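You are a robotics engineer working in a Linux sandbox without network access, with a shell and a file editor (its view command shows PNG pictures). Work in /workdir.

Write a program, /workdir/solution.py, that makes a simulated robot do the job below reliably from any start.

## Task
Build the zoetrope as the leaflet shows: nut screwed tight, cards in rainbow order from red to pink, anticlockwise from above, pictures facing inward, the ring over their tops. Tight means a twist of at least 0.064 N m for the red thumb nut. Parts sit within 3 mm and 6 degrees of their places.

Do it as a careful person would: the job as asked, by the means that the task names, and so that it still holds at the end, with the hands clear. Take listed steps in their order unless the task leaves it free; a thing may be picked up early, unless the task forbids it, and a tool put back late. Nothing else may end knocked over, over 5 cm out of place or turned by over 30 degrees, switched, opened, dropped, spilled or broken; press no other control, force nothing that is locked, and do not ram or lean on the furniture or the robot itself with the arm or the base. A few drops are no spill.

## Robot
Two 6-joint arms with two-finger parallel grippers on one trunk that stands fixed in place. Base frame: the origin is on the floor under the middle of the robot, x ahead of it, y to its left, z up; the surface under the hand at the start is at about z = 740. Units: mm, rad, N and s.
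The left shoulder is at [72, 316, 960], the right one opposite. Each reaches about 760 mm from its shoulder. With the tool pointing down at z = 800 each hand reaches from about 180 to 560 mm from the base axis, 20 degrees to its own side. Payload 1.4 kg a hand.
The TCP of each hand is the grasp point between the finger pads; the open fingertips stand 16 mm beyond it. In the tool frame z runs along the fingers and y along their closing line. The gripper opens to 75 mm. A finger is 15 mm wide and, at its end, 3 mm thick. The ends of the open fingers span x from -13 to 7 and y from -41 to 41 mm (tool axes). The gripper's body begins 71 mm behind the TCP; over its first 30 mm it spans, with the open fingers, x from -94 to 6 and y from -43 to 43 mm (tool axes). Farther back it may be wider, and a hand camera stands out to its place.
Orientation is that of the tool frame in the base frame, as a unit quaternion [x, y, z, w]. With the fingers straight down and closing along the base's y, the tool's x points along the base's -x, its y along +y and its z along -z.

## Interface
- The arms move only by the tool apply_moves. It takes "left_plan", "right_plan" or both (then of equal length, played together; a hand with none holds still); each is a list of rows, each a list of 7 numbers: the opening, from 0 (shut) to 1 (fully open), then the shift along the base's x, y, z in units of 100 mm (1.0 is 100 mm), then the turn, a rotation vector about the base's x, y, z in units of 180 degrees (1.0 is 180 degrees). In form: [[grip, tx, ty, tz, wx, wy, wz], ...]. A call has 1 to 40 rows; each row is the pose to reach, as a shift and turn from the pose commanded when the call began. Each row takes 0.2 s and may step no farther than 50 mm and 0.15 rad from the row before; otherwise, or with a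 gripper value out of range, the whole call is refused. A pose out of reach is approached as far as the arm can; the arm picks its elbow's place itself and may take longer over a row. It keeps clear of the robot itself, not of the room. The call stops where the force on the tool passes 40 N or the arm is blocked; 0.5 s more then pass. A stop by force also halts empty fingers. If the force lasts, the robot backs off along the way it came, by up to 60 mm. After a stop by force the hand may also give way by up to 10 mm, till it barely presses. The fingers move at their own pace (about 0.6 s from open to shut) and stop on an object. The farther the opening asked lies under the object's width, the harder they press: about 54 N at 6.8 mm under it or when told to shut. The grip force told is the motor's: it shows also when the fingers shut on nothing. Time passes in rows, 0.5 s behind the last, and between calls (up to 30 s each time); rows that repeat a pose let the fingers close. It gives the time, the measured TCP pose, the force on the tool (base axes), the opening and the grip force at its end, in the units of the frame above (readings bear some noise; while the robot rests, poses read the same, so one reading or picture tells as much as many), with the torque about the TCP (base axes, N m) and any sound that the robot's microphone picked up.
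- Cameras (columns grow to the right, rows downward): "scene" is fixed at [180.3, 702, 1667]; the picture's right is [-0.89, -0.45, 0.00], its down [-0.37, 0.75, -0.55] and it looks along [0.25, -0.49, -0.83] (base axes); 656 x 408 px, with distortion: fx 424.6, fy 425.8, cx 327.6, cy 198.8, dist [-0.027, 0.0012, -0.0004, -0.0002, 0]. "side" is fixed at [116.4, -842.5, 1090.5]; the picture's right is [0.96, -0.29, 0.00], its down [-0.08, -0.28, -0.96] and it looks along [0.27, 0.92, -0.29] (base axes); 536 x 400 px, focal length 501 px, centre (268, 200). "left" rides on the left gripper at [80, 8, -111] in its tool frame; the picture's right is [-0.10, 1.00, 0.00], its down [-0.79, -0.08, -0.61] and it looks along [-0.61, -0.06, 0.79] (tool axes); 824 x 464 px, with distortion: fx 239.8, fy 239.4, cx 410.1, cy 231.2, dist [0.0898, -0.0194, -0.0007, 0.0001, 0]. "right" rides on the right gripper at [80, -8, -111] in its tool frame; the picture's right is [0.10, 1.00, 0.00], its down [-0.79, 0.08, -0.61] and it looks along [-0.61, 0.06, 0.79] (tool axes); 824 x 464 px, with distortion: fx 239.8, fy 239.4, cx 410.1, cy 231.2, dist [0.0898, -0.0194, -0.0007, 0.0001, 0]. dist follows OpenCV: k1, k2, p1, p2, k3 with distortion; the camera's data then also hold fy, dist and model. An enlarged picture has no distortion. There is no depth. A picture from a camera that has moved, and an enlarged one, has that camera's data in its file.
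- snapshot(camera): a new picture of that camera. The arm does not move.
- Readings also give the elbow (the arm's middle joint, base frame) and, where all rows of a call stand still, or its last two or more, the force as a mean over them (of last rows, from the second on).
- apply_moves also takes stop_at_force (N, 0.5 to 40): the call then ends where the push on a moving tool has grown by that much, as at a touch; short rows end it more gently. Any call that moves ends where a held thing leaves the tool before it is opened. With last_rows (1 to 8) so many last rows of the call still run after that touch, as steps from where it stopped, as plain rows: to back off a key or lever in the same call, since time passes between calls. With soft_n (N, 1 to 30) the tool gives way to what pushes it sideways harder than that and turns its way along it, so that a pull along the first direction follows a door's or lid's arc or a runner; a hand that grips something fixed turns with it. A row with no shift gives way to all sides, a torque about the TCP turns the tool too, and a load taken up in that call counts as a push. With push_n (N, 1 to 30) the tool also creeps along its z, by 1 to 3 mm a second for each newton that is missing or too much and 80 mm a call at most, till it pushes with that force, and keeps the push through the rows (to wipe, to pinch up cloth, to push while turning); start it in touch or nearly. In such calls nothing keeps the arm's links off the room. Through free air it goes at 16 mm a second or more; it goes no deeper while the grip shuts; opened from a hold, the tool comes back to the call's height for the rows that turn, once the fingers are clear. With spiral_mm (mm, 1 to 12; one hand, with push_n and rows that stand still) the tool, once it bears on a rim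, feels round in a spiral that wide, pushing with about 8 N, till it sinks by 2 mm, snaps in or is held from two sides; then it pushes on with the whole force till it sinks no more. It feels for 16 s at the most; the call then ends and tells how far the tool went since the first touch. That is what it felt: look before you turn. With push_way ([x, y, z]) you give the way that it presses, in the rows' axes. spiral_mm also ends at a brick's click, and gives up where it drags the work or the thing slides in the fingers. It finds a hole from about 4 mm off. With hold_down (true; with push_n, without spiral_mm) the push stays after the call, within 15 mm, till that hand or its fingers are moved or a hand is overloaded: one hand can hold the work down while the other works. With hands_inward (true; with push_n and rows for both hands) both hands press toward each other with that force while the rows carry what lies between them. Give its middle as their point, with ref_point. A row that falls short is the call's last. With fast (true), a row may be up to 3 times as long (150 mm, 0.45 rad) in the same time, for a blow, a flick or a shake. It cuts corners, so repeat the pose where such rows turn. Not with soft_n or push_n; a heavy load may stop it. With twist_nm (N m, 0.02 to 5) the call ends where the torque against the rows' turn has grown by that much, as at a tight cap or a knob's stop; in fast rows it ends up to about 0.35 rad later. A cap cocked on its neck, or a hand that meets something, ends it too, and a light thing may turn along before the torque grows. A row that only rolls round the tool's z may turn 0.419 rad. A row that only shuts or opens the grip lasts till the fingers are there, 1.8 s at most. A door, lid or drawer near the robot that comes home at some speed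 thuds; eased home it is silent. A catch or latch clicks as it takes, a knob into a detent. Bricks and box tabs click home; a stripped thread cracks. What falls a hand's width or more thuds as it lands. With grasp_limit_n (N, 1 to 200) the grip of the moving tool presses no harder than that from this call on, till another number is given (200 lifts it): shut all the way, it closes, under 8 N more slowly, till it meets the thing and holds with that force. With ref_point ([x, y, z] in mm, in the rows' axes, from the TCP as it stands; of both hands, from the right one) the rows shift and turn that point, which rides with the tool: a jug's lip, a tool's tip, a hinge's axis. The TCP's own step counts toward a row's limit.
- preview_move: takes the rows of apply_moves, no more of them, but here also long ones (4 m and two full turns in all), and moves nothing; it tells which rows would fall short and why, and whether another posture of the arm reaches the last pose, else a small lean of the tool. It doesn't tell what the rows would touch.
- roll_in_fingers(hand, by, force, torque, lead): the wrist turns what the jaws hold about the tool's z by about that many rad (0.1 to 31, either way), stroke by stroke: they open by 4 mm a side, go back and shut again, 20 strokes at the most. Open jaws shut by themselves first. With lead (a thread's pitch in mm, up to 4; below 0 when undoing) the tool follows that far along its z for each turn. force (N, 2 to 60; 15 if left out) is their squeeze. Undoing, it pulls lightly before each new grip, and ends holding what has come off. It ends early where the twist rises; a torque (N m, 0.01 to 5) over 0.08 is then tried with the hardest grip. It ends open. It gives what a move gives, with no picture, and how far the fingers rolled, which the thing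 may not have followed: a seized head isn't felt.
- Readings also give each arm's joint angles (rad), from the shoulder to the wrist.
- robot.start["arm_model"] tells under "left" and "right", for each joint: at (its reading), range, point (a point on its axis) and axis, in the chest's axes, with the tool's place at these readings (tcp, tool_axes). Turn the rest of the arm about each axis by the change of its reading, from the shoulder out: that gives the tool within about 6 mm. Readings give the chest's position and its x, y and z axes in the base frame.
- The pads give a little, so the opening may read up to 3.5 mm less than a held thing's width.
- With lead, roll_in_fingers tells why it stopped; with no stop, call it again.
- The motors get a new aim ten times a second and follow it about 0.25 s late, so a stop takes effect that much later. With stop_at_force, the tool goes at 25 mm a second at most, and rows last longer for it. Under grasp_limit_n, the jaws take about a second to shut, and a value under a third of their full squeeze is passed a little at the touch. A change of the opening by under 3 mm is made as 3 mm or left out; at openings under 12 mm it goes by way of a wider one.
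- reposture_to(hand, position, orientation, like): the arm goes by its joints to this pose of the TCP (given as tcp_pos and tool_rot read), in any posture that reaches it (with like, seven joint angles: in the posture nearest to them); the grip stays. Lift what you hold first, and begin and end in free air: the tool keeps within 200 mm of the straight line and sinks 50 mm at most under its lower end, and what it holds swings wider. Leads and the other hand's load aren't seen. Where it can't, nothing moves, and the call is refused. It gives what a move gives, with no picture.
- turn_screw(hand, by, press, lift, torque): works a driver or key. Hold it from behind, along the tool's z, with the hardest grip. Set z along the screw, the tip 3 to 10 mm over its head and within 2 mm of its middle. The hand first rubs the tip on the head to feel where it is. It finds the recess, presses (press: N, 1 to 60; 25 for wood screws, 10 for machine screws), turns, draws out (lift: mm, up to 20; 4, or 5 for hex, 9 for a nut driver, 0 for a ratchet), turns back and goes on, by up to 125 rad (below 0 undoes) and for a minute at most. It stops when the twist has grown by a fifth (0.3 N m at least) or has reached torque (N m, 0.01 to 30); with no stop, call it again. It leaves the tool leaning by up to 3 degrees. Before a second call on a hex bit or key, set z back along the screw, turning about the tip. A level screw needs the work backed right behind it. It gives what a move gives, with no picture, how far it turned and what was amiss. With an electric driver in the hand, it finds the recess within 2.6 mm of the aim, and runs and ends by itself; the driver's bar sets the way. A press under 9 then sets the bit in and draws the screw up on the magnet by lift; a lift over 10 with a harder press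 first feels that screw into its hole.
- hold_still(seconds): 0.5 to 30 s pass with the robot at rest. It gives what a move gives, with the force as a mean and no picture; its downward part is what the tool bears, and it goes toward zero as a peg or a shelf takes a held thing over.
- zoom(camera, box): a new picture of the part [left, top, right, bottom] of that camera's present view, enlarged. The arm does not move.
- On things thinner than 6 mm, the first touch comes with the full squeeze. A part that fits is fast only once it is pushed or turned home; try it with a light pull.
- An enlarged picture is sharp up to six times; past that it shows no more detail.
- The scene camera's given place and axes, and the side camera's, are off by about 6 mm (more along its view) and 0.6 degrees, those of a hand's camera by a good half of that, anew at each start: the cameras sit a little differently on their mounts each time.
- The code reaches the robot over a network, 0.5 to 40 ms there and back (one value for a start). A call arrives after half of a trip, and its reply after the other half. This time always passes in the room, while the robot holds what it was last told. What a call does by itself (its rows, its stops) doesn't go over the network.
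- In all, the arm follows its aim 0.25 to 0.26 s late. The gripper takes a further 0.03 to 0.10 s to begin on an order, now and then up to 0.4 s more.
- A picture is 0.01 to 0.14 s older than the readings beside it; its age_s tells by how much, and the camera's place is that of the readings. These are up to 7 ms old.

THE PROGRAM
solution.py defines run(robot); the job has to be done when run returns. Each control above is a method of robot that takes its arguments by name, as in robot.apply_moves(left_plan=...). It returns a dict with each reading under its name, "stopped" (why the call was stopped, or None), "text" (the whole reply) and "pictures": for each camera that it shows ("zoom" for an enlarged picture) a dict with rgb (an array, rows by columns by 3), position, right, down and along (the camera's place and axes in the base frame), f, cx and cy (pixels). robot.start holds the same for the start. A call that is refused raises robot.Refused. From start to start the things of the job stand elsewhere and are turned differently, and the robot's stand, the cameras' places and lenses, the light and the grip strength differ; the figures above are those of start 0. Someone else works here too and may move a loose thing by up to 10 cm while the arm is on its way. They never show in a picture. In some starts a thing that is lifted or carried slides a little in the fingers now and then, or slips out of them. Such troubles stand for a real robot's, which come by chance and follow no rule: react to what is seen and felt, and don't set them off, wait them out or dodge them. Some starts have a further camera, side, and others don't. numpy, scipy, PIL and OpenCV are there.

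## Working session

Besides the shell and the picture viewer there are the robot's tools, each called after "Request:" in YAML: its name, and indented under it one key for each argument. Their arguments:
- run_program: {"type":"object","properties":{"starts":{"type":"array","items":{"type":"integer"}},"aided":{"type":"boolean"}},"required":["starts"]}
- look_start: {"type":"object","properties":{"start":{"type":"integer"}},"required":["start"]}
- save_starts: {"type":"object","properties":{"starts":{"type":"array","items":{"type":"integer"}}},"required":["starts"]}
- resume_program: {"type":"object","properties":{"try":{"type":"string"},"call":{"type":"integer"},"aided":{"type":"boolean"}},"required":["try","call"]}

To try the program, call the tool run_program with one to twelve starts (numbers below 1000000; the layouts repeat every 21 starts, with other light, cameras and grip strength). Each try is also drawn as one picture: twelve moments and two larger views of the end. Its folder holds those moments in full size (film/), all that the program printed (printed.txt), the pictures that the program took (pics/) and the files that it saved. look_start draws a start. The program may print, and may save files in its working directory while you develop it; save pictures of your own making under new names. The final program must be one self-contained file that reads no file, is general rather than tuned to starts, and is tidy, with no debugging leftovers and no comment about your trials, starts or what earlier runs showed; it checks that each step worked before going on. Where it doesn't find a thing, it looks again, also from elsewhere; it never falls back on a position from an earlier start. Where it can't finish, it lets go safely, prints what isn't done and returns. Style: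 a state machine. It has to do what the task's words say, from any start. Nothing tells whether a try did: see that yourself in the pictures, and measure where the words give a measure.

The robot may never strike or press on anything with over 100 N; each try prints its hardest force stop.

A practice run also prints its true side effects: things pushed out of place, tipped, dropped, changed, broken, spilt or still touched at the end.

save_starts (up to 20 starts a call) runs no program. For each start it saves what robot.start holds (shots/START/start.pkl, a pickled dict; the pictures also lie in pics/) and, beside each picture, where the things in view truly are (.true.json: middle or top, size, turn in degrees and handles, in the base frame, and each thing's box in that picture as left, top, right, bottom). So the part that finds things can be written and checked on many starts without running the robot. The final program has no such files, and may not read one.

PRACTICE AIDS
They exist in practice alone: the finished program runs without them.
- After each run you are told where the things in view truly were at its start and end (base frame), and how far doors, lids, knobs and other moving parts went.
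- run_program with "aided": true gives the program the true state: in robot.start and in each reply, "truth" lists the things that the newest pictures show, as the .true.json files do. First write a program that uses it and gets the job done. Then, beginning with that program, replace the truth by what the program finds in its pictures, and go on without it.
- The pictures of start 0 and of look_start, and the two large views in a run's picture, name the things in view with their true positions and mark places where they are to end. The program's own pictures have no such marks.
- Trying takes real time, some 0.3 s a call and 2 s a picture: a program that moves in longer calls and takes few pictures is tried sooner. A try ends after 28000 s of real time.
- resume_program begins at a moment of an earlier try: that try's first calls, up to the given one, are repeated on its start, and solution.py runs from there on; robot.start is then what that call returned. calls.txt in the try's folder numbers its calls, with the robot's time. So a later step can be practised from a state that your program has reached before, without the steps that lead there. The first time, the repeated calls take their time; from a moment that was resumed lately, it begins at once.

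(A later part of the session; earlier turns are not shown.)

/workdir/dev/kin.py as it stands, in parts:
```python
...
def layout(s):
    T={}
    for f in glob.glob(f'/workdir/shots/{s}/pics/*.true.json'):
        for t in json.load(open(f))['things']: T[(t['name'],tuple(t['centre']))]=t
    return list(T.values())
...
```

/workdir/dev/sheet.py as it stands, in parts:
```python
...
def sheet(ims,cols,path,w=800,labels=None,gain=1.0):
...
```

```bash
cd /workdir && ls && wc -l src/* dev/* && cat src/00_head.py src/10_arm.py
```

```text
dev
pics
runs
shots
solution.py
src
start0
tmp
  107 src/00_head.py
  258 src/10_arm.py
  213 src/20_picture.py
   44 dev/base.py
   14 dev/e1.py
   30 dev/e2.py
   22 dev/e3.py
   20 dev/e4.py
   15 dev/e5.py
   43 dev/kin.py
   35 dev/kin_core.py
   22 dev/models.py
   22 dev/rec.py
   16 dev/sheet.py
   95 dev/vis.py
  956 total
"""Builds the zoetrope of the leaflet with two soft arms and their hand cameras.

The program surveys the table, calibrates both arms on what it sees, and then runs a
state machine through the leaflet's steps. Every pick and every fit is aimed by a
close look and checked afterwards. Units are mm, rad and N, in the base frame.
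"""
import itertools
import math

import cv2
import numpy as np
from scipy.spatial import ConvexHull

DEG = math.pi / 180
TABLE = 740.0
UP = np.array([0.0, 0.0, 1.0])


class Trouble(Exception):
    """A step did not work out."""


# ---------------------------------------------------------------- rigid motions

def turn(vector):
    """Rotation matrix of a rotation vector."""
    return cv2.Rodrigues(np.array(vector, float))[0]


def turn_vector(matrix):
    """Rotation vector of a rotation matrix."""
    axis = np.array([matrix[2, 1] - matrix[1, 2], matrix[0, 2] - matrix[2, 0],
                     matrix[1, 0] - matrix[0, 1]]) / 2
    sine, cosine = np.linalg.norm(axis), (np.trace(matrix) - 1) / 2
    if sine < 1e-4 and cosine < 0:
        return cv2.Rodrigues(np.array(matrix))[0].ravel()
    return axis * (math.atan2(sine, cosine) / sine) if sine > 1e-12 else axis


def frame(position=(0, 0, 0), rotation=None):
    """4 x 4 pose from a position and a rotation matrix."""
    pose = np.eye(4)
    pose[:3, 3] = position
    if rotation is not None:
        pose[:3, :3] = rotation
    return pose


def upright(x, y, z=TABLE, yaw=0.0):
    return frame((x, y, z), turn((0, 0, yaw)))


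def inverse(pose):
    return frame(-pose[:3, :3].T @ pose[:3, 3], pose[:3, :3].T)


def carry(pose, points):
    """Points given in a frame, as seen from outside it."""
    return np.asarray(points, float) @ pose[:3, :3].T + pose[:3, 3]


def shifted(pose, shift):
    return frame(shift) @ pose


def raised(pose, height):
    return shifted(pose, height * UP)


def nudge(step):
    """Pose of a small motion given as shift and rotation vector."""
    return frame(step[:3], turn(step[3:6]))


def difference(start, end):
    """Shift and rotation vector from one pose to another, in the outer axes."""
    return np.r_[end[:3, 3] - start[:3, 3], turn_vector(end[:3, :3] @ start[:3, :3].T)]


def blend(start, end, share):
    step = difference(start, end) * share
    return frame(start[:3, 3] + step[:3], turn(step[3:]) @ start[:3, :3])


def heading(vector):
    return math.atan2(vector[1], vector[0])


def wrap(angle, period=2 * math.pi):
    return (angle + period / 2) % period - period / 2


def apart(a, b):
    """Level distance between two points."""
    return math.hypot(a[0] - b[0], a[1] - b[1])


def lean(pose):
    """Angle between a frame's z and the vertical."""
    return math.acos(min(1.0, pose[2, 2]))


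def tool_axes(facing, tilt=0.0, roll=0.0):
    """Fingers down with the camera looking along `facing`, tips tilted that way, then rolled."""
    return turn((0, 0, facing)) @ turn((0, -tilt, 0)) @ turn((0, 0, roll)) @ np.diag([-1.0, 1, -1])


# ---------------------------------------------------------------- the hand's shape

TIP = 16.0
PAD_X = -1.0
FULL_OPENING = 75.0


class Hull:
    """A convex solid that tells how far points are outside it."""

    def __init__(self, corners):
        self.corners = np.array(corners, float)
        self.planes = np.unique(ConvexHull(self.corners).equations.round(4), axis=0)

    def distance(self, points):
        return (points @ self.planes[:, :-1].T + self.planes[:, -1]).max(-1)


def box_corners(*spans):
    return np.array(list(itertools.product(*spans)), float)


def finger_corners(opening):
    """Corner sets of the tips and roots of both fingers, in the tool frame."""
    sections = [(TIP, -7.1, 2.9), (-11.2, -30.0, 7.8), (-58.0, -70.0, 28.0)]
    levels = [box_corners((back, 5.5), (opening / 2, opening / 2 + thick), (z,))
              for z, back, thick in sections]
    return [np.vstack(levels[i:i + 2]) * (1, side, 1) for side in (-1, 1) for i in (0, 1)]


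def body_corners(opening):
    wide = max(45.0, opening / 2 + 30)
    return box_corners((-94, 7), (-wide, wide), (-101, -57))


def hand_solids(opening):
    """The hand as convex solids: fingers, body, wrist, camera and its bar."""
    rest = [box_corners((-90, 0), (-45, 45), (-260, -100)),
            box_corners((62, 108), (-24, 24), (-140, -96)),
            box_corners((0, 70), (-14, 14), (-130, -108))]
    return [Hull(c) for c in finger_corners(opening) + [body_corners(opening)] + rest]


# ---------------------------------------------------------------- one arm

JOINTS = [0, 1, 3, 4, 5, 6]
LEAST_ELBOW = 0.5
# Spread of the calibration terms: joint zeros, mount shift and turn, sag, camera turn, tool shift.
FAULT_SPREAD = np.r_[[2 * DEG] * 6, [8.0] * 3, [1 * DEG] * 3, [0.5 * DEG] * 3,
                     [0.35 * DEG] * 3, [1.0] * 3]


def quaternion_matrix(quaternion):
    x, y, z, w = np.array(quaternion, float) / np.linalg.norm(quaternion)
    skew = np.array([[0, -z, y], [z, 0, -x], [-y, x, 0]])
    return np.eye(3) + 2 * w * skew + 2 * skew @ skew


def nearest_rotation(matrix):
    u, _, vt = np.linalg.svd(np.array(matrix, float))
    return u @ vt


class Arm:
    """Kinematics, calibration, motion and camera of one arm.

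    `chain` gives poses as the robot reads them, `tool` where the fingers truly are.
    """

    def __init__(self, robot, name):
        self.robot, self.name = robot, name
        model, chest = robot.start["arm_model"][name], np.array(robot.start["chest position"])
        self.zero = np.array(model["at"])[JOINTS]
        self.limits = np.array(model["range"])[JOINTS] + (0.03, -0.03)
        self.limits[2, 0] = LEAST_ELBOW
        self.pivots = np.array(model["point"])[JOINTS] + chest
        self.axes = np.array(model["axis"])[JOINTS]
        self.axes /= np.linalg.norm(self.axes, axis=1)[:, None]
        self.home = frame(model["tcp"] + chest, nearest_rotation(model["tool_axes"]).T)
        self.base = self.pivots[0]
        self.side = math.copysign(1, self.base[1])
        self.faults = np.zeros(len(FAULT_SPREAD))
        self.read(robot.start)
        self.aim, self.grip = self.joints.copy(), self.opening
        self.lens = Picture(robot.start["pictures"][name])
        self.mount = inverse(self.chain(self.joints)[0]) @ self.lens.read_pose
        self.camera_shift = np.zeros(3)

    # -- kinematics

    def chain(self, joints):
        """Tool pose, joint axes and joint points of the ideal arm."""
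        pose, axes, pivots = np.eye(4), [], []
        for axis, pivot, angle in zip(self.axes, self.pivots, joints - self.zero):
            axes.append(pose[:3, :3] @ axis)
            pivots.append(carry(pose, pivot))
            rotation = turn(axis * angle)
            pose = pose @ frame(pivot - rotation @ pivot, rotation)
        return pose @ self.home, np.array(axes), np.array(pivots)

    def tool(self, joints, faults=None):
        """True tool pose at these joint readings."""
        faults = self.faults if faults is None else faults
        pivots = self.chain(joints)[2]
        outward = pivots[1, :2] - self.base[:2]
        levers = (pivots[5, :2] - pivots[1:4, :2]) @ outward / np.linalg.norm(outward)
        bent = joints + faults[:6] + np.r_[0, faults[12:15] * levers / 400, 0, 0]
        mounting = frame(self.base) @ nudge(faults[6:12]) @ frame(-self.base)
        return mounting @ self.chain(bent)[0] @ frame(faults[18:21])

    def camera_in_tool(self, faults=None):
        faults = self.faults if faults is None else faults
        return frame(TIP * UP, turn(faults[15:18])) @ shifted(self.mount, self.camera_shift - TIP * UP)

    def solve(self, pose, seed=None, as_read=False):
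        """Joint readings that bring the tool to a pose, or None where it is out of reach."""
        joints = self.first_guess(pose) if seed is None else seed.copy()
        weights = np.array([1, 1, 1, 200, 200, 200.0])
        low, high = (-np.inf, np.inf) if as_read else self.limits.T
        last = np.inf
        for count in range(30):
            ideal, axes, pivots = self.chain(joints)
            error = difference(ideal if as_read else self.tool(joints), pose) * weights
            size = np.linalg.norm(error)
            if size < 0.02:
                return joints
            if count > 5 and size > 0.9 * last:
                break
            last = size
            jacobian = np.vstack([np.cross(axes, ideal[:3, 3] - pivots).T, axes.T]) * weights[:, None]
            step = np.linalg.solve(jacobian.T @ jacobian + 9 * np.eye(6), jacobian.T @ error)
            joints = np.clip(joints + step * min(1, 0.5 / np.abs(step).max()), low, high)
        return joints if as_read else None

    def first_guess(self, pose):
        wrist = carry(pose, (-44, 0, -200))
        joints = np.array([heading(wrist - self.base) * self.axes[0, 2], 0.6, 1.3, 1.0, math.pi / 2, 0])
        ideal, axes, _ = self.chain(joints)
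        rest = ideal[:3, :3].T @ pose[:3, :3]
        roll = math.atan2(rest[1, 0] - rest[0, 1], rest[0, 0] + rest[1, 1])
        joints[5] = np.clip(roll * np.sign(axes[5] @ ideal[:3, 2]), -2, 2)
        return joints

    def bearing(self, point):
        return heading(np.asarray(point)[:2] - self.base[:2])

    def distance(self, point):
        return apart(point, self.base)

    def polar(self, bearing, radius, z, tilt=0.0, roll=0.0, swivel=0.0):
        """A tool pose given round the arm's base; `swivel` turns the tilted tool about the vertical."""
        position = (self.base[0] + radius * math.cos(bearing), self.base[1] + radius * math.sin(bearing), z)
        return frame(position, tool_axes(bearing + swivel, tilt, roll))

    # -- readings

    def read(self, reply):
        name = self.name
        pose = frame(reply[name + "_tcp_pos"], quaternion_matrix(reply[name + "_tool_rot"]))
        self.joints = self.solve(pose, np.array(reply[name + "_joint angles"])[JOINTS], as_read=True)
        self.opening = reply[name + "_opening"]
        self.reply = reply

    @property
    def pose(self):
        return self.tool(self.joints)

    @property
    def aimed(self):
        return self.tool(self.aim)

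    # -- motion

    def play(self, path, grip=None, **options):
        """Runs through joint readings, one a row. Tells why it was stopped, if it was."""
        self.grip = self.grip if grip is None else grip
        for first in range(0, len(path), 40):
            part, origin = path[first:first + 40], self.chain(self.aim)[0]
            steps = [difference(origin, self.chain(joints)[0]) for joints in part]
            rows = [[min(1.0, self.grip / FULL_OPENING), *(s[:3] / 100), *(s[3:] / math.pi)] for s in steps]
            reply = self.robot.apply_moves(**{self.name + "_plan": np.array(rows).tolist()}, **options)
            self.read(reply)
            self.aim = (self.joints if reply["stopped"] else part[-1]).copy()
            if reply["stopped"]:
                return reply["stopped"]
        return None

    def paced(self, along, length, angle, pace):
        """Rows along a path from share 0 to 1, eased at both ends; `pace` is in mm a row."""
        count = max(1, math.ceil(1.3 * max(length / pace, angle / min(0.12, pace / 100))))
        while True:
            times = np.arange(1, count + 1) / count
            path = [along(t - 0.3 * math.sin(2 * math.pi * t) / (2 * math.pi)) for t in times]
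            poses = [self.chain(joints)[0] for joints in [self.aim] + path]
            steps = np.array([difference(a, b) for a, b in zip(poses, poses[1:])])
            if np.linalg.norm(steps[:, :3], axis=1).max() < 48 and np.linalg.norm(steps[:, 3:], axis=1).max() < 0.145:
                return path
            count = math.ceil(count * 1.2)

    def line(self, goal, pace):
        """Rows of a straight move from the aimed pose."""
        start, last = self.aimed, [self.aim]

        def along(share):
            last[0] = self.solve(blend(start, goal, share), last[0])
            if last[0] is None:
                raise Trouble(f"the {self.name} arm cannot reach along its way")
            return last[0]

        step = difference(start, goal)
        return self.paced(along, np.linalg.norm(step[:3]), np.linalg.norm(step[3:]), pace)

    def move(self, goal, pace=15.0, grip=None, **options):
        return self.play(self.line(goal, pace), grip, **options)

    def swing(self, goal, pace=40.0, grip=None):
        """Moves by the joints, never lower than the straight line between both ends."""
        start, end = self.aim.copy(), self.solve(goal)
        if end is None:
            raise Trouble(f"the {self.name} arm cannot reach its next pose")
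        origin = self.aimed

        def along(share):
            joints = start + share * (end - start)
            pose = self.tool(joints)
            lack = origin[2, 3] + share * (goal[2, 3] - origin[2, 3]) - pose[2, 3]
            higher = self.solve(raised(pose, lack), joints) if lack > 1 else None
            return joints if higher is None else higher

        step = difference(origin, goal)
        return self.play(self.paced(along, np.linalg.norm(step[:3]), np.linalg.norm(step[3:]), pace), grip)

    def set_grip(self, opening, **options):
        return self.play([self.aim], opening, **options)

    # -- camera

    def snapshot(self):
        return self.placed(self.robot.snapshot(camera=self.name)["pictures"][self.name])

    def close_up(self, points):
        """An enlarged picture that holds these points."""
        seen = carry(inverse(self.pose @ self.camera_in_tool()), points)
        pixels = self.lens.pixels(seen)
        size = np.array([self.lens.width, self.lens.height], float)
        half = size / 2 * np.clip((np.ptp(pixels, axis=0) / size).max(), 1 / 6, 0.8)
        middle = np.clip((pixels.min(0) + pixels.max(0)) / 2, half, size - half)
        box = [int(v) for v in np.r_[middle - half, middle + half].round()]
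        return self.placed(self.robot.zoom(camera=self.name, box=box)["pictures"]["zoom"])

    def placed(self, data):
        picture = Picture(data)
        picture.arm, picture.opening = self, self.opening
        picture.joints = self.solve(picture.read_pose @ inverse(self.mount), self.joints, as_read=True)
        picture.locate()
        return picture
```

```bash
cd /workdir && cat src/20_picture.py dev/rec.py dev/e5.py dev/kin.py dev/models.py dev/sheet.py
```

```text
# ---------------------------------------------------------------- pictures and edges

# Ways in which the colour changes when an outline is crossed outward. Weights that sum
# to zero act on logarithms, so shadows and colour casts do not show in them.
LIGHTER = np.array([1, 1, 1]) / 3
WARMER = np.array([1.0, 0, -1])
LESS_RED = np.array([-1.0, 1, 0])
WIDEST_VIEW = 1.8


class Picture:
    """A picture from a hand camera, with its lens and its pose."""

    def __init__(self, data):
        self.image = cv2.GaussianBlur(data["rgb"].astype(np.float32), (0, 0), 0.7)
        self.height, self.width = self.image.shape[:2]
        self.read_pose = frame(data["position"], nearest_rotation([data[k] for k in ("right", "down", "along")]).T)
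        self.focal = np.array([data["f"], data.get("fy", data["f"])])
        self.centre = np.array([data["cx"], data["cy"]]) - 0.5
        self.distortion = data.get("dist", [0] * 5)

    def locate(self):
        """Works out the true pose and what the hand hides, by the arm's present calibration."""
        in_tool = self.arm.camera_in_tool()
        self.tool = self.arm.tool(self.joints)
        self.pose = self.tool @ in_tool
        self.blind = []
        for corners in finger_corners(self.opening) + [body_corners(self.opening)]:
            seen = carry(inverse(in_tool), corners)
            self.blind.append(Hull(seen[:, :2] / seen[:, 2:]))

    def pixels(self, seen):
        """Pixel positions of points in the camera's frame."""
        depth = np.maximum(seen[..., 2], 1.0)
        x, y = seen[..., 0] / depth, seen[..., 1] / depth
        k1, k2, p1, p2, k3 = self.distortion
        r2 = x * x + y * y
        capped = np.minimum(r2, WIDEST_VIEW ** 2)
        gain = 1 + capped * (k1 + capped * (k2 + capped * k3))
        bent = [x * gain + 2 * p1 * x * y + p2 * (r2 + 2 * x * x), y * gain + p1 * (r2 + 2 * y * y) + 2 * p2 * x * y]
        return np.stack(bent, -1) * self.focal + self.centre

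    def shows(self, seen, margin=0.015):
        """Which points in the camera's frame are in the picture and not behind the hand."""
        slopes = seen[..., :2] / np.maximum(seen[..., 2:], 1.0)
        pixels = self.pixels(seen)
        shown = (seen[..., 2] > 20) & (np.linalg.norm(slopes, axis=-1) < WIDEST_VIEW)
        shown &= ((pixels > 3) & (pixels < (self.width - 4, self.height - 4))).all(-1)
        for hull in self.blind if margin is not None else []:
            shown &= hull.distance(slopes) > margin
        return shown

    def sample(self, pixels):
        grid = pixels.reshape(len(pixels), -1, 2).astype(np.float32)
        colours = cv2.remap(self.image, grid, None, cv2.INTER_LINEAR, borderMode=cv2.BORDER_REPLICATE)
        return colours.reshape(*pixels.shape[:-1], 3)

    def colours(self, points):
        """Logarithmic colours at points of the room, and which of them are in view."""
        seen = carry(inverse(self.pose), points)
        return np.log(self.sample(self.pixels(seen)) + 6), self.shows(seen)

    def edge_offsets(self, pixels, normals, change, reach):
        """Distance to the best edge along each normal, and that edge's strength."""
        places = np.arange(-reach - 1.5, reach + 1.51, 0.5)
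        across = pixels[:, None] + places[None, :, None] * normals[:, None]
        along = (normals[:, ::-1] * (1, -1))[:, None]
        profile = sum(self.sample(across + k * along) for k in (-1, 0, 1)) / 3
        if abs(change.sum()) < 1e-6:
            signal = np.log(profile + 10) @ change
        else:
            signal = profile @ change
            signal /= np.abs(signal).max(1, keepdims=True) + 10
        slope, places = (signal[:, 3:] - signal[:, :-3]) / 1.5, (places[3:] + places[:-3]) / 2
        best = np.argmax((slope * np.exp(-0.5 * (places / (1.2 * reach)) ** 2))[:, 1:-1], 1) + 1
        before, peak, after = (slope[np.arange(len(best)), best + k] for k in (-1, 0, 1))
        bend = np.minimum(before - 2 * peak + after, -1e-9)
        found = (peak >= before) & (peak >= after)
        return places[best] + np.where(found, 0.25 * (before - after) / bend, 0), np.where(found, peak, 0)


class Outline:
    """Points on an edge of a thing, their tangents, a point on the inner side, and the colour change."""

    def __init__(self, points, tangents, inner, change):
        self.points, self.change = np.array(points, float), change
        self.tangents = np.broadcast_to(np.array(tangents, float), self.points.shape)
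        self.inner = np.broadcast_to(np.array(inner, float), self.points.shape)

    def only(self, keep):
        return Outline(self.points[keep], self.tangents[keep], self.inner[keep], self.change)


def joined(outlines):
    parts = [np.vstack([getattr(o, key) for o in outlines]) for key in ("points", "tangents", "inner")]
    return Outline(*parts, outlines[0].change)


def segment(start, end, count, inner, change, margin=0.1):
    start, end = np.array(start, float), np.array(end, float)
    shares = np.linspace(margin, 1 - margin, count)[:, None] if count > 1 else np.array([[0.5]])
    return Outline(start + shares * (end - start), (end - start) / np.linalg.norm(end - start), inner, change)


def ring_points(radius, z, count, phase=0.0):
    angles = phase + (np.arange(count) + 0.5) * 2 * math.pi / count
    return np.c_[radius * np.cos(angles), radius * np.sin(angles), np.broadcast_to(z, count)]


def circle(radius, z, count, change):
    points = ring_points(radius, z, count)
    return Outline(points, np.cross(UP, points) / radius, (0, 0, z), change)


def drum(radius, z_near, z_far, eye, count, change, sides=0):
    """Contour of an upright cylinder: the rim at z_near toward the eye, the other at z_far."""
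    points = ring_points(radius, z_far, count, heading(eye))
    points[points[:, :2] @ eye[:2] > radius ** 2, 2] = z_near
    inner = (0, 0, (z_near + z_far) / 2)
    parts = [Outline(points, np.cross(UP, points) / radius, inner, change)]
    if sides and math.hypot(*eye[:2]) > 2 * radius:
        for way in (-1, 1):
            angle = heading(eye) + way * math.acos(radius / math.hypot(*eye[:2]))
            x, y = radius * math.cos(angle), radius * math.sin(angle)
            parts.append(segment((x, y, z_near), (x, y, z_far), sides, inner, change))
    return joined(parts)


def box_contour(size, eye, counts, change):
    """Contour of a box that stands on the origin."""
    half = np.array(size) / 2
    middle, parts = half * UP, []
    for axis in range(3):
        i, j = (k for k in range(3) if k != axis)
        for a, b in itertools.product((-1, 1), repeat=2):
            if (a * (eye - middle)[i] > half[i]) != (b * (eye - middle)[j] > half[j]):
                point, run = middle.copy(), np.eye(3)[axis] * half
                point[i] += a * half[i]
                point[j] += b * half[j]
                parts.append(segment(point - run, point + run, counts[axis], middle, change, 0.05))
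    return joined(parts)


class Sighting:
    """The edges of one thing as matched in one picture."""

    def __init__(self, picture, pose, outlines, reach, margin=0.015, camera=None):
        self.picture = picture
        in_camera = inverse(picture.pose if camera is None else camera) @ pose
        found, self.expected = [(np.zeros((0, 3)), np.zeros((0, 2)), np.zeros((0, 2)))], 0
        for outline in outlines(inverse(in_camera)[:3, 3]):
            outline = outline.only(picture.shows(carry(in_camera, outline.points), margin))
            if not len(outline.points):
                continue
            self.expected += len(outline.points)
            pixels, ahead, inner = (picture.pixels(carry(in_camera, p)) for p in (
                outline.points, outline.points + 0.2 * outline.tangents, outline.inner))
            normals = (ahead - pixels)[:, ::-1] * (1, -1)
            normals /= np.linalg.norm(normals, axis=1)[:, None] + 1e-9
            normals *= np.sign(((pixels - inner) * normals).sum(1))[:, None]
            offsets, strength = picture.edge_offsets(pixels, normals, outline.change, reach)
            keep = strength > 0.018
            found.append((outline.points[keep], (pixels + offsets[:, None] * normals)[keep], normals[keep]))
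        self.points, self.targets, self.normals = (np.vstack(part) for part in zip(*found))

    def misses(self, in_camera, shift=0.0):
        return ((self.picture.pixels(carry(in_camera, self.points) + shift) - self.targets) * self.normals).sum(1)

    def normal_equations(self, in_camera, tolerance):
        """Robust least squares for a small motion of the thing in its own frame."""
        misses = self.misses(in_camera)
        slopes = np.stack([self.misses(in_camera, 0.05 * in_camera[:3, k]) - misses for k in range(3)], 1) / 0.05
        jacobian = np.c_[slopes, np.cross(self.points, slopes)]
        weights = 1 / (1 + (misses / tolerance) ** 2) ** 2 / (1 + len(misses) / 30) / max(0.4, tolerance / 2) ** 2
        return jacobian.T @ (jacobian * weights[:, None]), jacobian.T @ (misses * weights)

    def hits(self, in_camera, within):
        return int((np.abs(self.misses(in_camera)) < within).sum())


class Fit:
    """Pose of a thing by its edges, from a guess that is good to `spread` along the thing's axes."""

    def __init__(self, pictures, guess, outlines, spread, reaches=(12, 7, 4, 2.5), margin=0.015, cameras=None):
        cameras = cameras or [picture.pose for picture in pictures]
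        prior, step = np.diag(1 / np.array(spread, float) ** 2), np.zeros(6)
        for reach in reaches:
            sightings = [Sighting(picture, guess @ nudge(step), outlines, reach, margin, camera)
                         for picture, camera in zip(pictures, cameras)]
            for tolerance in (reach, reach / 2, reach / 3):
                matrix, vector = prior.copy(), prior @ step
                for sighting, camera in zip(sightings, cameras):
                    a, b = sighting.normal_equations(inverse(camera) @ guess @ nudge(step), tolerance)
                    matrix, vector = matrix + a, vector + b
                step = step - np.linalg.solve(matrix, vector)
        self.pose, self.step = guess @ nudge(step), step
        self.hits = sum(s.hits(inverse(camera) @ self.pose, 1.2) for s, camera in zip(sightings, cameras))
        self.share = self.hits / max(8, sum(s.expected for s in sightings))


def finger_outlines(opening):
    """Contour of both fingers as their own camera sees them."""
    parts = []
    for side in (-1, 1):
        def at(x, thick, z):
            return x, side * (opening / 2 + thick), z
        runs = [(at(5.44, 0.6, TIP), at(5.44, 2.2, TIP), 3), (at(5.44, 2.78, TIP), at(5.37, 7.67, -11.2), 10),
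                (at(5.37, 7.67, -11.2), at(5.45, 21.73, -45), 8), (at(4.5, 0, TIP), at(-6, 0, 15.9), 5),
                (at(-7.05, 0, 15.87), at(-30.3, 0.52, -12), 10)]
        parts += [segment(a, b, count, at(0, 2, -5), LIGHTER) for a, b, count in runs]
    return lambda eye: [joined(parts)]



# ---- development recorder
import pickle as _pk, time as _time
class Recorder:
    def __init__(s,robot):
        s._r=robot; s.start=robot.start; s.Refused=robot.Refused; s.log=[]; s.n=0; s.truth={}; s.note(robot.start)
    def note(s,r):
        if r.get('truth'): s.truth=r['truth']
    def __getattr__(s,name):
        f=getattr(s._r,name)
        def call(**kw):
            r=f(**kw); s.n+=1; s.note(r)
            if r.get('stopped'): print('   [call %d] STOPPED'%s.n,r['stopped'])
            extra=[l for l in r.get('text','').split('\n') if name not in('zoom','snapshot') and not l.startswith(('left_','right_','t:','chest','left joints allow','right joints allow'))]
            if extra: print('   [call %d %s]'%(s.n,name),' / '.join(extra)[:300])
            s.log.append((name,kw,{k:(v if k!='pictures' else {c:{a:b for a,b in p.items() if a!='rgb'} for c,p in v.items()}) for k,v in r.items()}))
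            if 't' in r: s.t=r['t']
            return r
        return call
    def dump(s):
        st={k:v for k,v in s.start.items()}
        _pk.dump((st,s.log),open('calls.pkl','wb'))
SURVEY = [(-12, 330, 985, 0, 0), (-38, 340, 975, 18, 0), (-62, 400, 975, 28, 0), (-52, 420, 945, 0, -55), (-30, 440, 945, 0, 60),
          (-8, 470, 965, 28, 0), (20, 400, 975, 15, 0), (28, 430, 935, 0, -95), (-58, 400, 935, 0, 95), (-42, 300, 930, 0, 0)]
def run(robot):
    robot=Recorder(robot)
    arms=[Arm(robot,n) for n in('left','right')]
    park=lambda a: a.swing(a.polar(a.side*45*DEG,300,1000),grip=75)
    park(arms[1])
    for a in arms:
        for b,r,z,t,roll in SURVEY:
            try: a.swing(a.polar(a.side*b*DEG,r,z,t*DEG,a.side*roll*DEG),grip=75)
            except Trouble as e: print(b,r,e); continue
            a.snapshot()
        a.close_up(carry(a.pose,box_corners((-20,8),(-62,62),(-45,28))))
        park(a)
    robot.dump()
import pickle,json,glob,numpy as np,math
from scipy.spatial.transform import Rotation as Rot
def rodr(a,t):
    K=np.array([[0,-a[2],a[1]],[a[2],0,-a[0]],[-a[1],a[0],0]])
    return np.eye(3)+math.sin(t)*K+(1-math.cos(t))*K@K
class Kin:
    def __init__(s,start,hand):
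        m=start['arm_model'][hand]; idx=[0,1,3,4,5,6]
        c=np.array(start['chest position'])
        s.q0=np.array(m['at'])[idx]; s.lim=np.array(m['range'])[idx]
        s.P=np.array(m['point'])[idx]+c; s.A=np.array(m['axis'])[idx]; s.A/=np.linalg.norm(s.A,axis=1)[:,None]
        s.tcp=np.array(m['tcp'])+c; s.R0=Rot.from_matrix(np.array(m['tool_axes']).T).as_matrix()
    def fk(s,q,jac=False):
        R=np.eye(3); t=np.zeros(3); ax=[];pt=[]
        for i in range(6):
            ax.append(R@s.A[i]); pt.append(R@s.P[i]+t)
            Ri=rodr(s.A[i],q[i]-s.q0[i]); t=t+R@(s.P[i]-Ri@s.P[i]); R=R@Ri
        p=R@s.tcp+t; Rt=R@s.R0
        if not jac: return p,Rt
        ax=np.array(ax);pt=np.array(pt)
        return p,Rt,np.vstack([np.cross(ax,p-pt).T,ax.T]),pt
    def ik(s,p,R,q=None,margin=0.03,it=40):
        if q is None:
            az=math.atan2(p[1]-s.P[0][1],p[0]-s.P[0][0])*s.A[0][2]
            q=np.array([az,0.8,1.2,1.1,1.57,0.])
            x=s.fk(q)[1].T@R
            q[5]=np.clip(math.atan2(x[1,0]-x[0,1],x[0,0]+x[1,1])*np.sign(s.A[5]@s.R0[:,2]),-2,2)
        W=np.array([1,1,1,200,200,200.])
        for _ in range(it):
            p1,R1,J,_=s.fk(q,True)
            e=np.r_[p-p1,Rot.from_matrix(R@R1.T).as_rotvec()]*W
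            if np.linalg.norm(e)<0.05: return q,0
            J=J*W[:,None]
            dq=np.linalg.solve(J.T@J+25*np.eye(6),J.T@e)
            dq*=min(1,0.4/np.abs(dq).max())
            q=np.clip(q+dq,s.lim[:,0]+margin,s.lim[:,1]-margin)
        return q,np.linalg.norm(e)
def layout(s):
    T={}
    for f in glob.glob(f'/workdir/shots/{s}/pics/*.true.json'):
        for t in json.load(open(f))['things']: T[(t['name'],tuple(t['centre']))]=t
    return list(T.values())
def start(s): return pickle.load(open(f'/workdir/shots/{s}/start.pkl','rb'))
from vis import *
WARM=np.array([1,0,-1.])
def box_sil(sz,eye,n=(14,4,2)):
    """outline edges of a box standing on z=0"""
    h=np.array(sz)/2.; c=np.array([0,0,h[2]]); e=eye-c; X=[];T=[]
    for ax in range(3):
        i,j=[k for k in range(3) if k!=ax]
        for si in(-1,1):
            for sj in(-1,1):
                if (si*e[i]>h[i])!=(sj*e[j]>h[j]):
                    P=np.zeros((n[ax],3)); P[:,i]=si*h[i]; P[:,j]=sj*h[j]; P[:,ax]=h[ax]*((np.arange(n[ax])+.5)/n[ax]*2-1)
                    X.append(P+c); T.append(np.tile(np.eye(3)[ax],(n[ax],1)))
    X=np.vstack(X); return X,np.vstack(T),np.tile(c,(len(X),1))
def hole_sil(r,z0,z1,eye,n=48):
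    X,T,C=cyl_sil(r,z1,z0,eye,n,0); return X,T,C
def edges(name,eye,fine=True):
    if 'stand' in name: return [(*cyl_sil(61.7,1,12.5,eye,48,0),-WARM)]
    if 'turntable' in name: return [(*cyl_sil(77,0.5,17.5,eye,48,0),WARM)]+([(*slots(67.1,46,3.2,18,4),LUM),(*circle(4.2,40,8),LUM)] if fine else [])
    if 'ring' in name: return [(*cyl_sil(79.5,.5,15.5,eye,48,0),LUM),(*hole_sil(57,.5,15.5,eye,32),-LUM)]
    if 'collar' in name: return [(*cyl_sil(11,.5,11.5,eye,16,0),-WARM)]
    if 'nut' in name: return [(*cyl_sil(13.7,4,13.5,eye,16,0),[-1,1,0])]
    if 'rack' in name: return [(*box_sil((270,50,18),eye),-WARM)]
import pickle,sys,numpy as np,cv2
def sheet(ims,cols,path,w=800,labels=None,gain=1.0):
    out=[]
    for i,im in enumerate(ims):
        im=cv2.resize(im,(w,int(w*464/824)),interpolation=cv2.INTER_AREA)
        im=np.clip(im.astype(float)*gain,0,255).astype(np.uint8).copy()
        if labels: cv2.putText(im,str(labels[i]),(4,16),0,0.5,(255,255,0),1)
        out.append(im)
    while len(out)%cols: out.append(np.zeros_like(out[0]))
    M=np.vstack([np.hstack(out[i:i+cols]) for i in range(0,len(out),cols)])
    cv2.imwrite(path,M[...,::-1])
if __name__=='__main__':
    L=pickle.load(open(sys.argv[1]+'/log.pkl','rb'))
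    tags=sys.argv[2].split(',')
    sel=[l for t in tags for l in L if l['tag']==t]
    sheet([l['pic']['rgb'] for l in sel],int(sys.argv[3]) if len(sys.argv)>3 else 2,'tmp/m.png',w=int(sys.argv[4]) if len(sys.argv)>4 else 800,labels=[l['tag'] for l in sel],gain=1.3)
```

```bash
cd /workdir && ls runs/009_start0 runs/009_start0/pics | head -80 && cat runs/009_start0/printed.txt | head -30 && ls runs && python3 -c "
import sys; sys.path.insert(0,'dev')
from kin import *
for t in layout(0): print(t)
"
```

```text
runs/009_start0:
calls.pkl
calls.txt
film
film.png
pics
printed.txt
solution.py

runs/009_start0/pics:
000_left.json
000_left.png
000_right.json
000_right.png
000_scene.json
000_scene.png
000_side.json
000_side.png
004_left.json
004_left.png
006_left.json
006_left.png
008_left.json
008_left.png
011_left.json
011_left.png
013_left.json
013_left.png
016_left.json
016_left.png
018_left.json
018_left.png
021_left.json
021_left.png
023_left.json
023_left.png
024_zoom.json
024_zoom.png
028_right.json
028_right.png
030_right.json
030_right.png
033_right.json
033_right.png
035_right.json
035_right.png
038_right.json
038_right.png
040_right.json
040_right.png
043_right.json
043_right.png
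045_right.json
045_right.png
048_right.json
048_right.png
049_zoom.json
049_zoom.png
-30 440 the left arm cannot reach its next pose
-30 440 the right arm cannot reach its next pose
002_start0
003_start0
004_start0
005_start0
006_start0
006_start5
007_start0
008_start0
008_start21
009_start0
009_start11
009_start13
009_start17
009_start18
009_start3
{'name': 'spindle stand', 'centre': [438.0, 203.0, 797.0], 'size': [124.0, 124.0, 115.0], 'yaw': 95.0, 'tilt': 0, 'foot_top_z': [740.0, 855.0], 'box': [222, 254, 286, 332]}
{'name': 'brass collar', 'centre': [349.0, 91.0, 746.0], 'size': [22.0, 21.0, 12.0], 'yaw': 175.0, 'tilt': 0, 'foot_top_z': [740.0, 752.0], 'box': [162, 245, 182, 258]}
{'name': 'brass collar', 'centre': [573.0, 270.0, 746.0], 'size': [22.0, 21.0, 12.0], 'yaw': 45.0, 'tilt': 0, 'foot_top_z': [740.0, 752.0]}
{'name': 'slotted turntable', 'centre': [531.0, -40.0, 760.0], 'size': [154.0, 154.0, 40.0], 'yaw': -79.0, 'tilt': 0, 'foot_top_z': [740.0, 780.0], 'box': [121, 291, 217, 342]}
{'name': 'red picture card', 'centre': [380.0, 351.0, 788.0], 'size': [46.0, 3.0, 85.0], 'yaw': 106.0, 'tilt': 2, 'foot_top_z': [745.0, 830.0]}
{'name': 'orange picture card', 'centre': [533.0, 417.0, 788.0], 'size': [46.0, 3.0, 85.0], 'yaw': 98.0, 'tilt': 2, 'foot_top_z': [745.0, 830.0], 'box': [362, 300, 388, 336]}
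{'name': 'yellow picture card', 'centre': [344.0, 478.0, 788.0], 'size': [46.0, 3.0, 85.0], 'yaw': 106.0, 'tilt': 2, 'foot_top_z': [745.0, 830.0], 'box': [373, 227, 404, 267]}
{'name': 'green picture card', 'centre': [516.0, 547.0, 788.0], 'size': [46.0, 3.0, 85.0], 'yaw': 98.0, 'tilt': 2, 'foot_top_z': [745.0, 830.0], 'box': [427, 290, 451, 308]}
{'name': 'teal picture card', 'centre': [542.0, 351.0, 788.0], 'size': [46.0, 3.0, 85.0], 'yaw': 98.0, 'tilt': 2, 'foot_top_z': [745.0, 830.0], 'box': [353, 305, 360, 337]}
{'name': 'blue picture card', 'centre': [326.0, 541.0, 788.0], 'size': [46.0, 3.0, 85.0], 'yaw': 106.0, 'tilt': 2, 'foot_top_z': [745.0, 830.0], 'box': [415, 214, 447, 255]}
{'name': 'purple picture card', 'centre': [524.0, 482.0, 788.0], 'size': [46.0, 3.0, 85.0], 'yaw': 98.0, 'tilt': 2, 'foot_top_z': [745.0, 830.0], 'box': [395, 295, 419, 331]}
{'name': 'pink picture card', 'centre': [362.0, 414.0, 788.0], 'size': [46.0, 3.0, 85.0], 'yaw': 106.0, 'tilt': 2, 'foot_top_z': [745.0, 830.0], 'box': [354, 240, 369, 274]}
{'name': 'black rim ring', 'centre': [381.0, -277.0, 748.0], 'size': [159.0, 159.0, 16.0], 'yaw': 42.0, 'tilt': 0, 'foot_top_z': [740.0, 756.0], 'box': [-26, 252, 52, 312]}
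{'name': 'red thumb nut', 'centre': [542.0, 161.0, 747.0], 'size': [28.0, 28.0, 14.0], 'yaw': 49.0, 'tilt': 0, 'foot_top_z': [740.0, 754.0]}
{'name': 'card rack', 'centre': [355.0, 446.0, 749.0], 'size': [270.0, 50.0, 18.0], 'yaw': -74.0, 'tilt': 0, 'foot_top_z': [740.0, 758.0], 'box': [300, 194, 454, 253]}
{'name': 'card rack', 'centre': [530.0, 450.0, 749.0], 'size': [270.0, 50.0, 18.0], 'yaw': -82.0, 'tilt': 0, 'foot_top_z': [740.0, 758.0], 'box': [354, 276, 457, 313]}
```

View /workdir/start0/pics/000_scene.png

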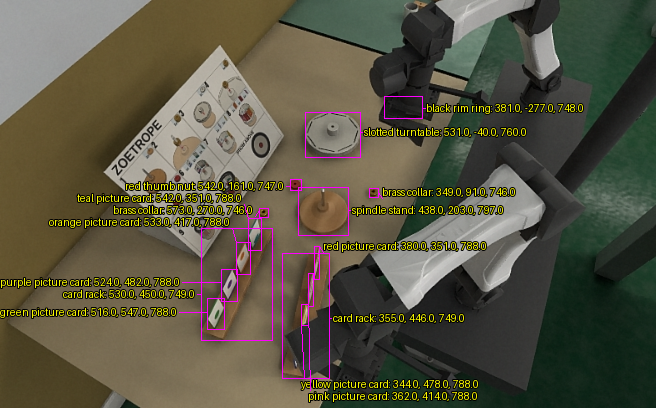

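```bash
cd /workdir && cat > dev/ps.py <<'E'
import sys,glob,cv2,os
sys.path.insert(0,'/workdir/dev')
from sheet import sheet
d=sys.argv[1]; pat=sys.argv[2]; cols=int(sys.argv[3]); w=int(sys.argv[4])
if ',' in pat or pat.isdigit():
    fs=[f for n in pat.split(',') for f in sorted(glob.glob(d+'/pics/%03d_*.png'%int(n)))]
elif '-' in pat and pat.replace('-','').isdigit():
    a,b=map(int,pat.split('-')); fs=[f for f in sorted(glob.glob(d+'/pics/*.png')) if a<=int(os.path.basename(f).split('_')[0])<=b]
else: fs=sorted(glob.glob(d+'/pics/'+pat+'.png'))
sheet([cv2.imread(f)[...,::-1] for f in fs],cols,'/workdir/tmp/m.png',w=w,labels=[os.path.basename(f)[:-4] for f in fs],gain=float(sys.argv[5]) if len(sys.argv)>5 else 1.2)
print(len(fs))
E
python3 dev/ps.py runs/009_start17 4-48 4 480
```

```text
19
```

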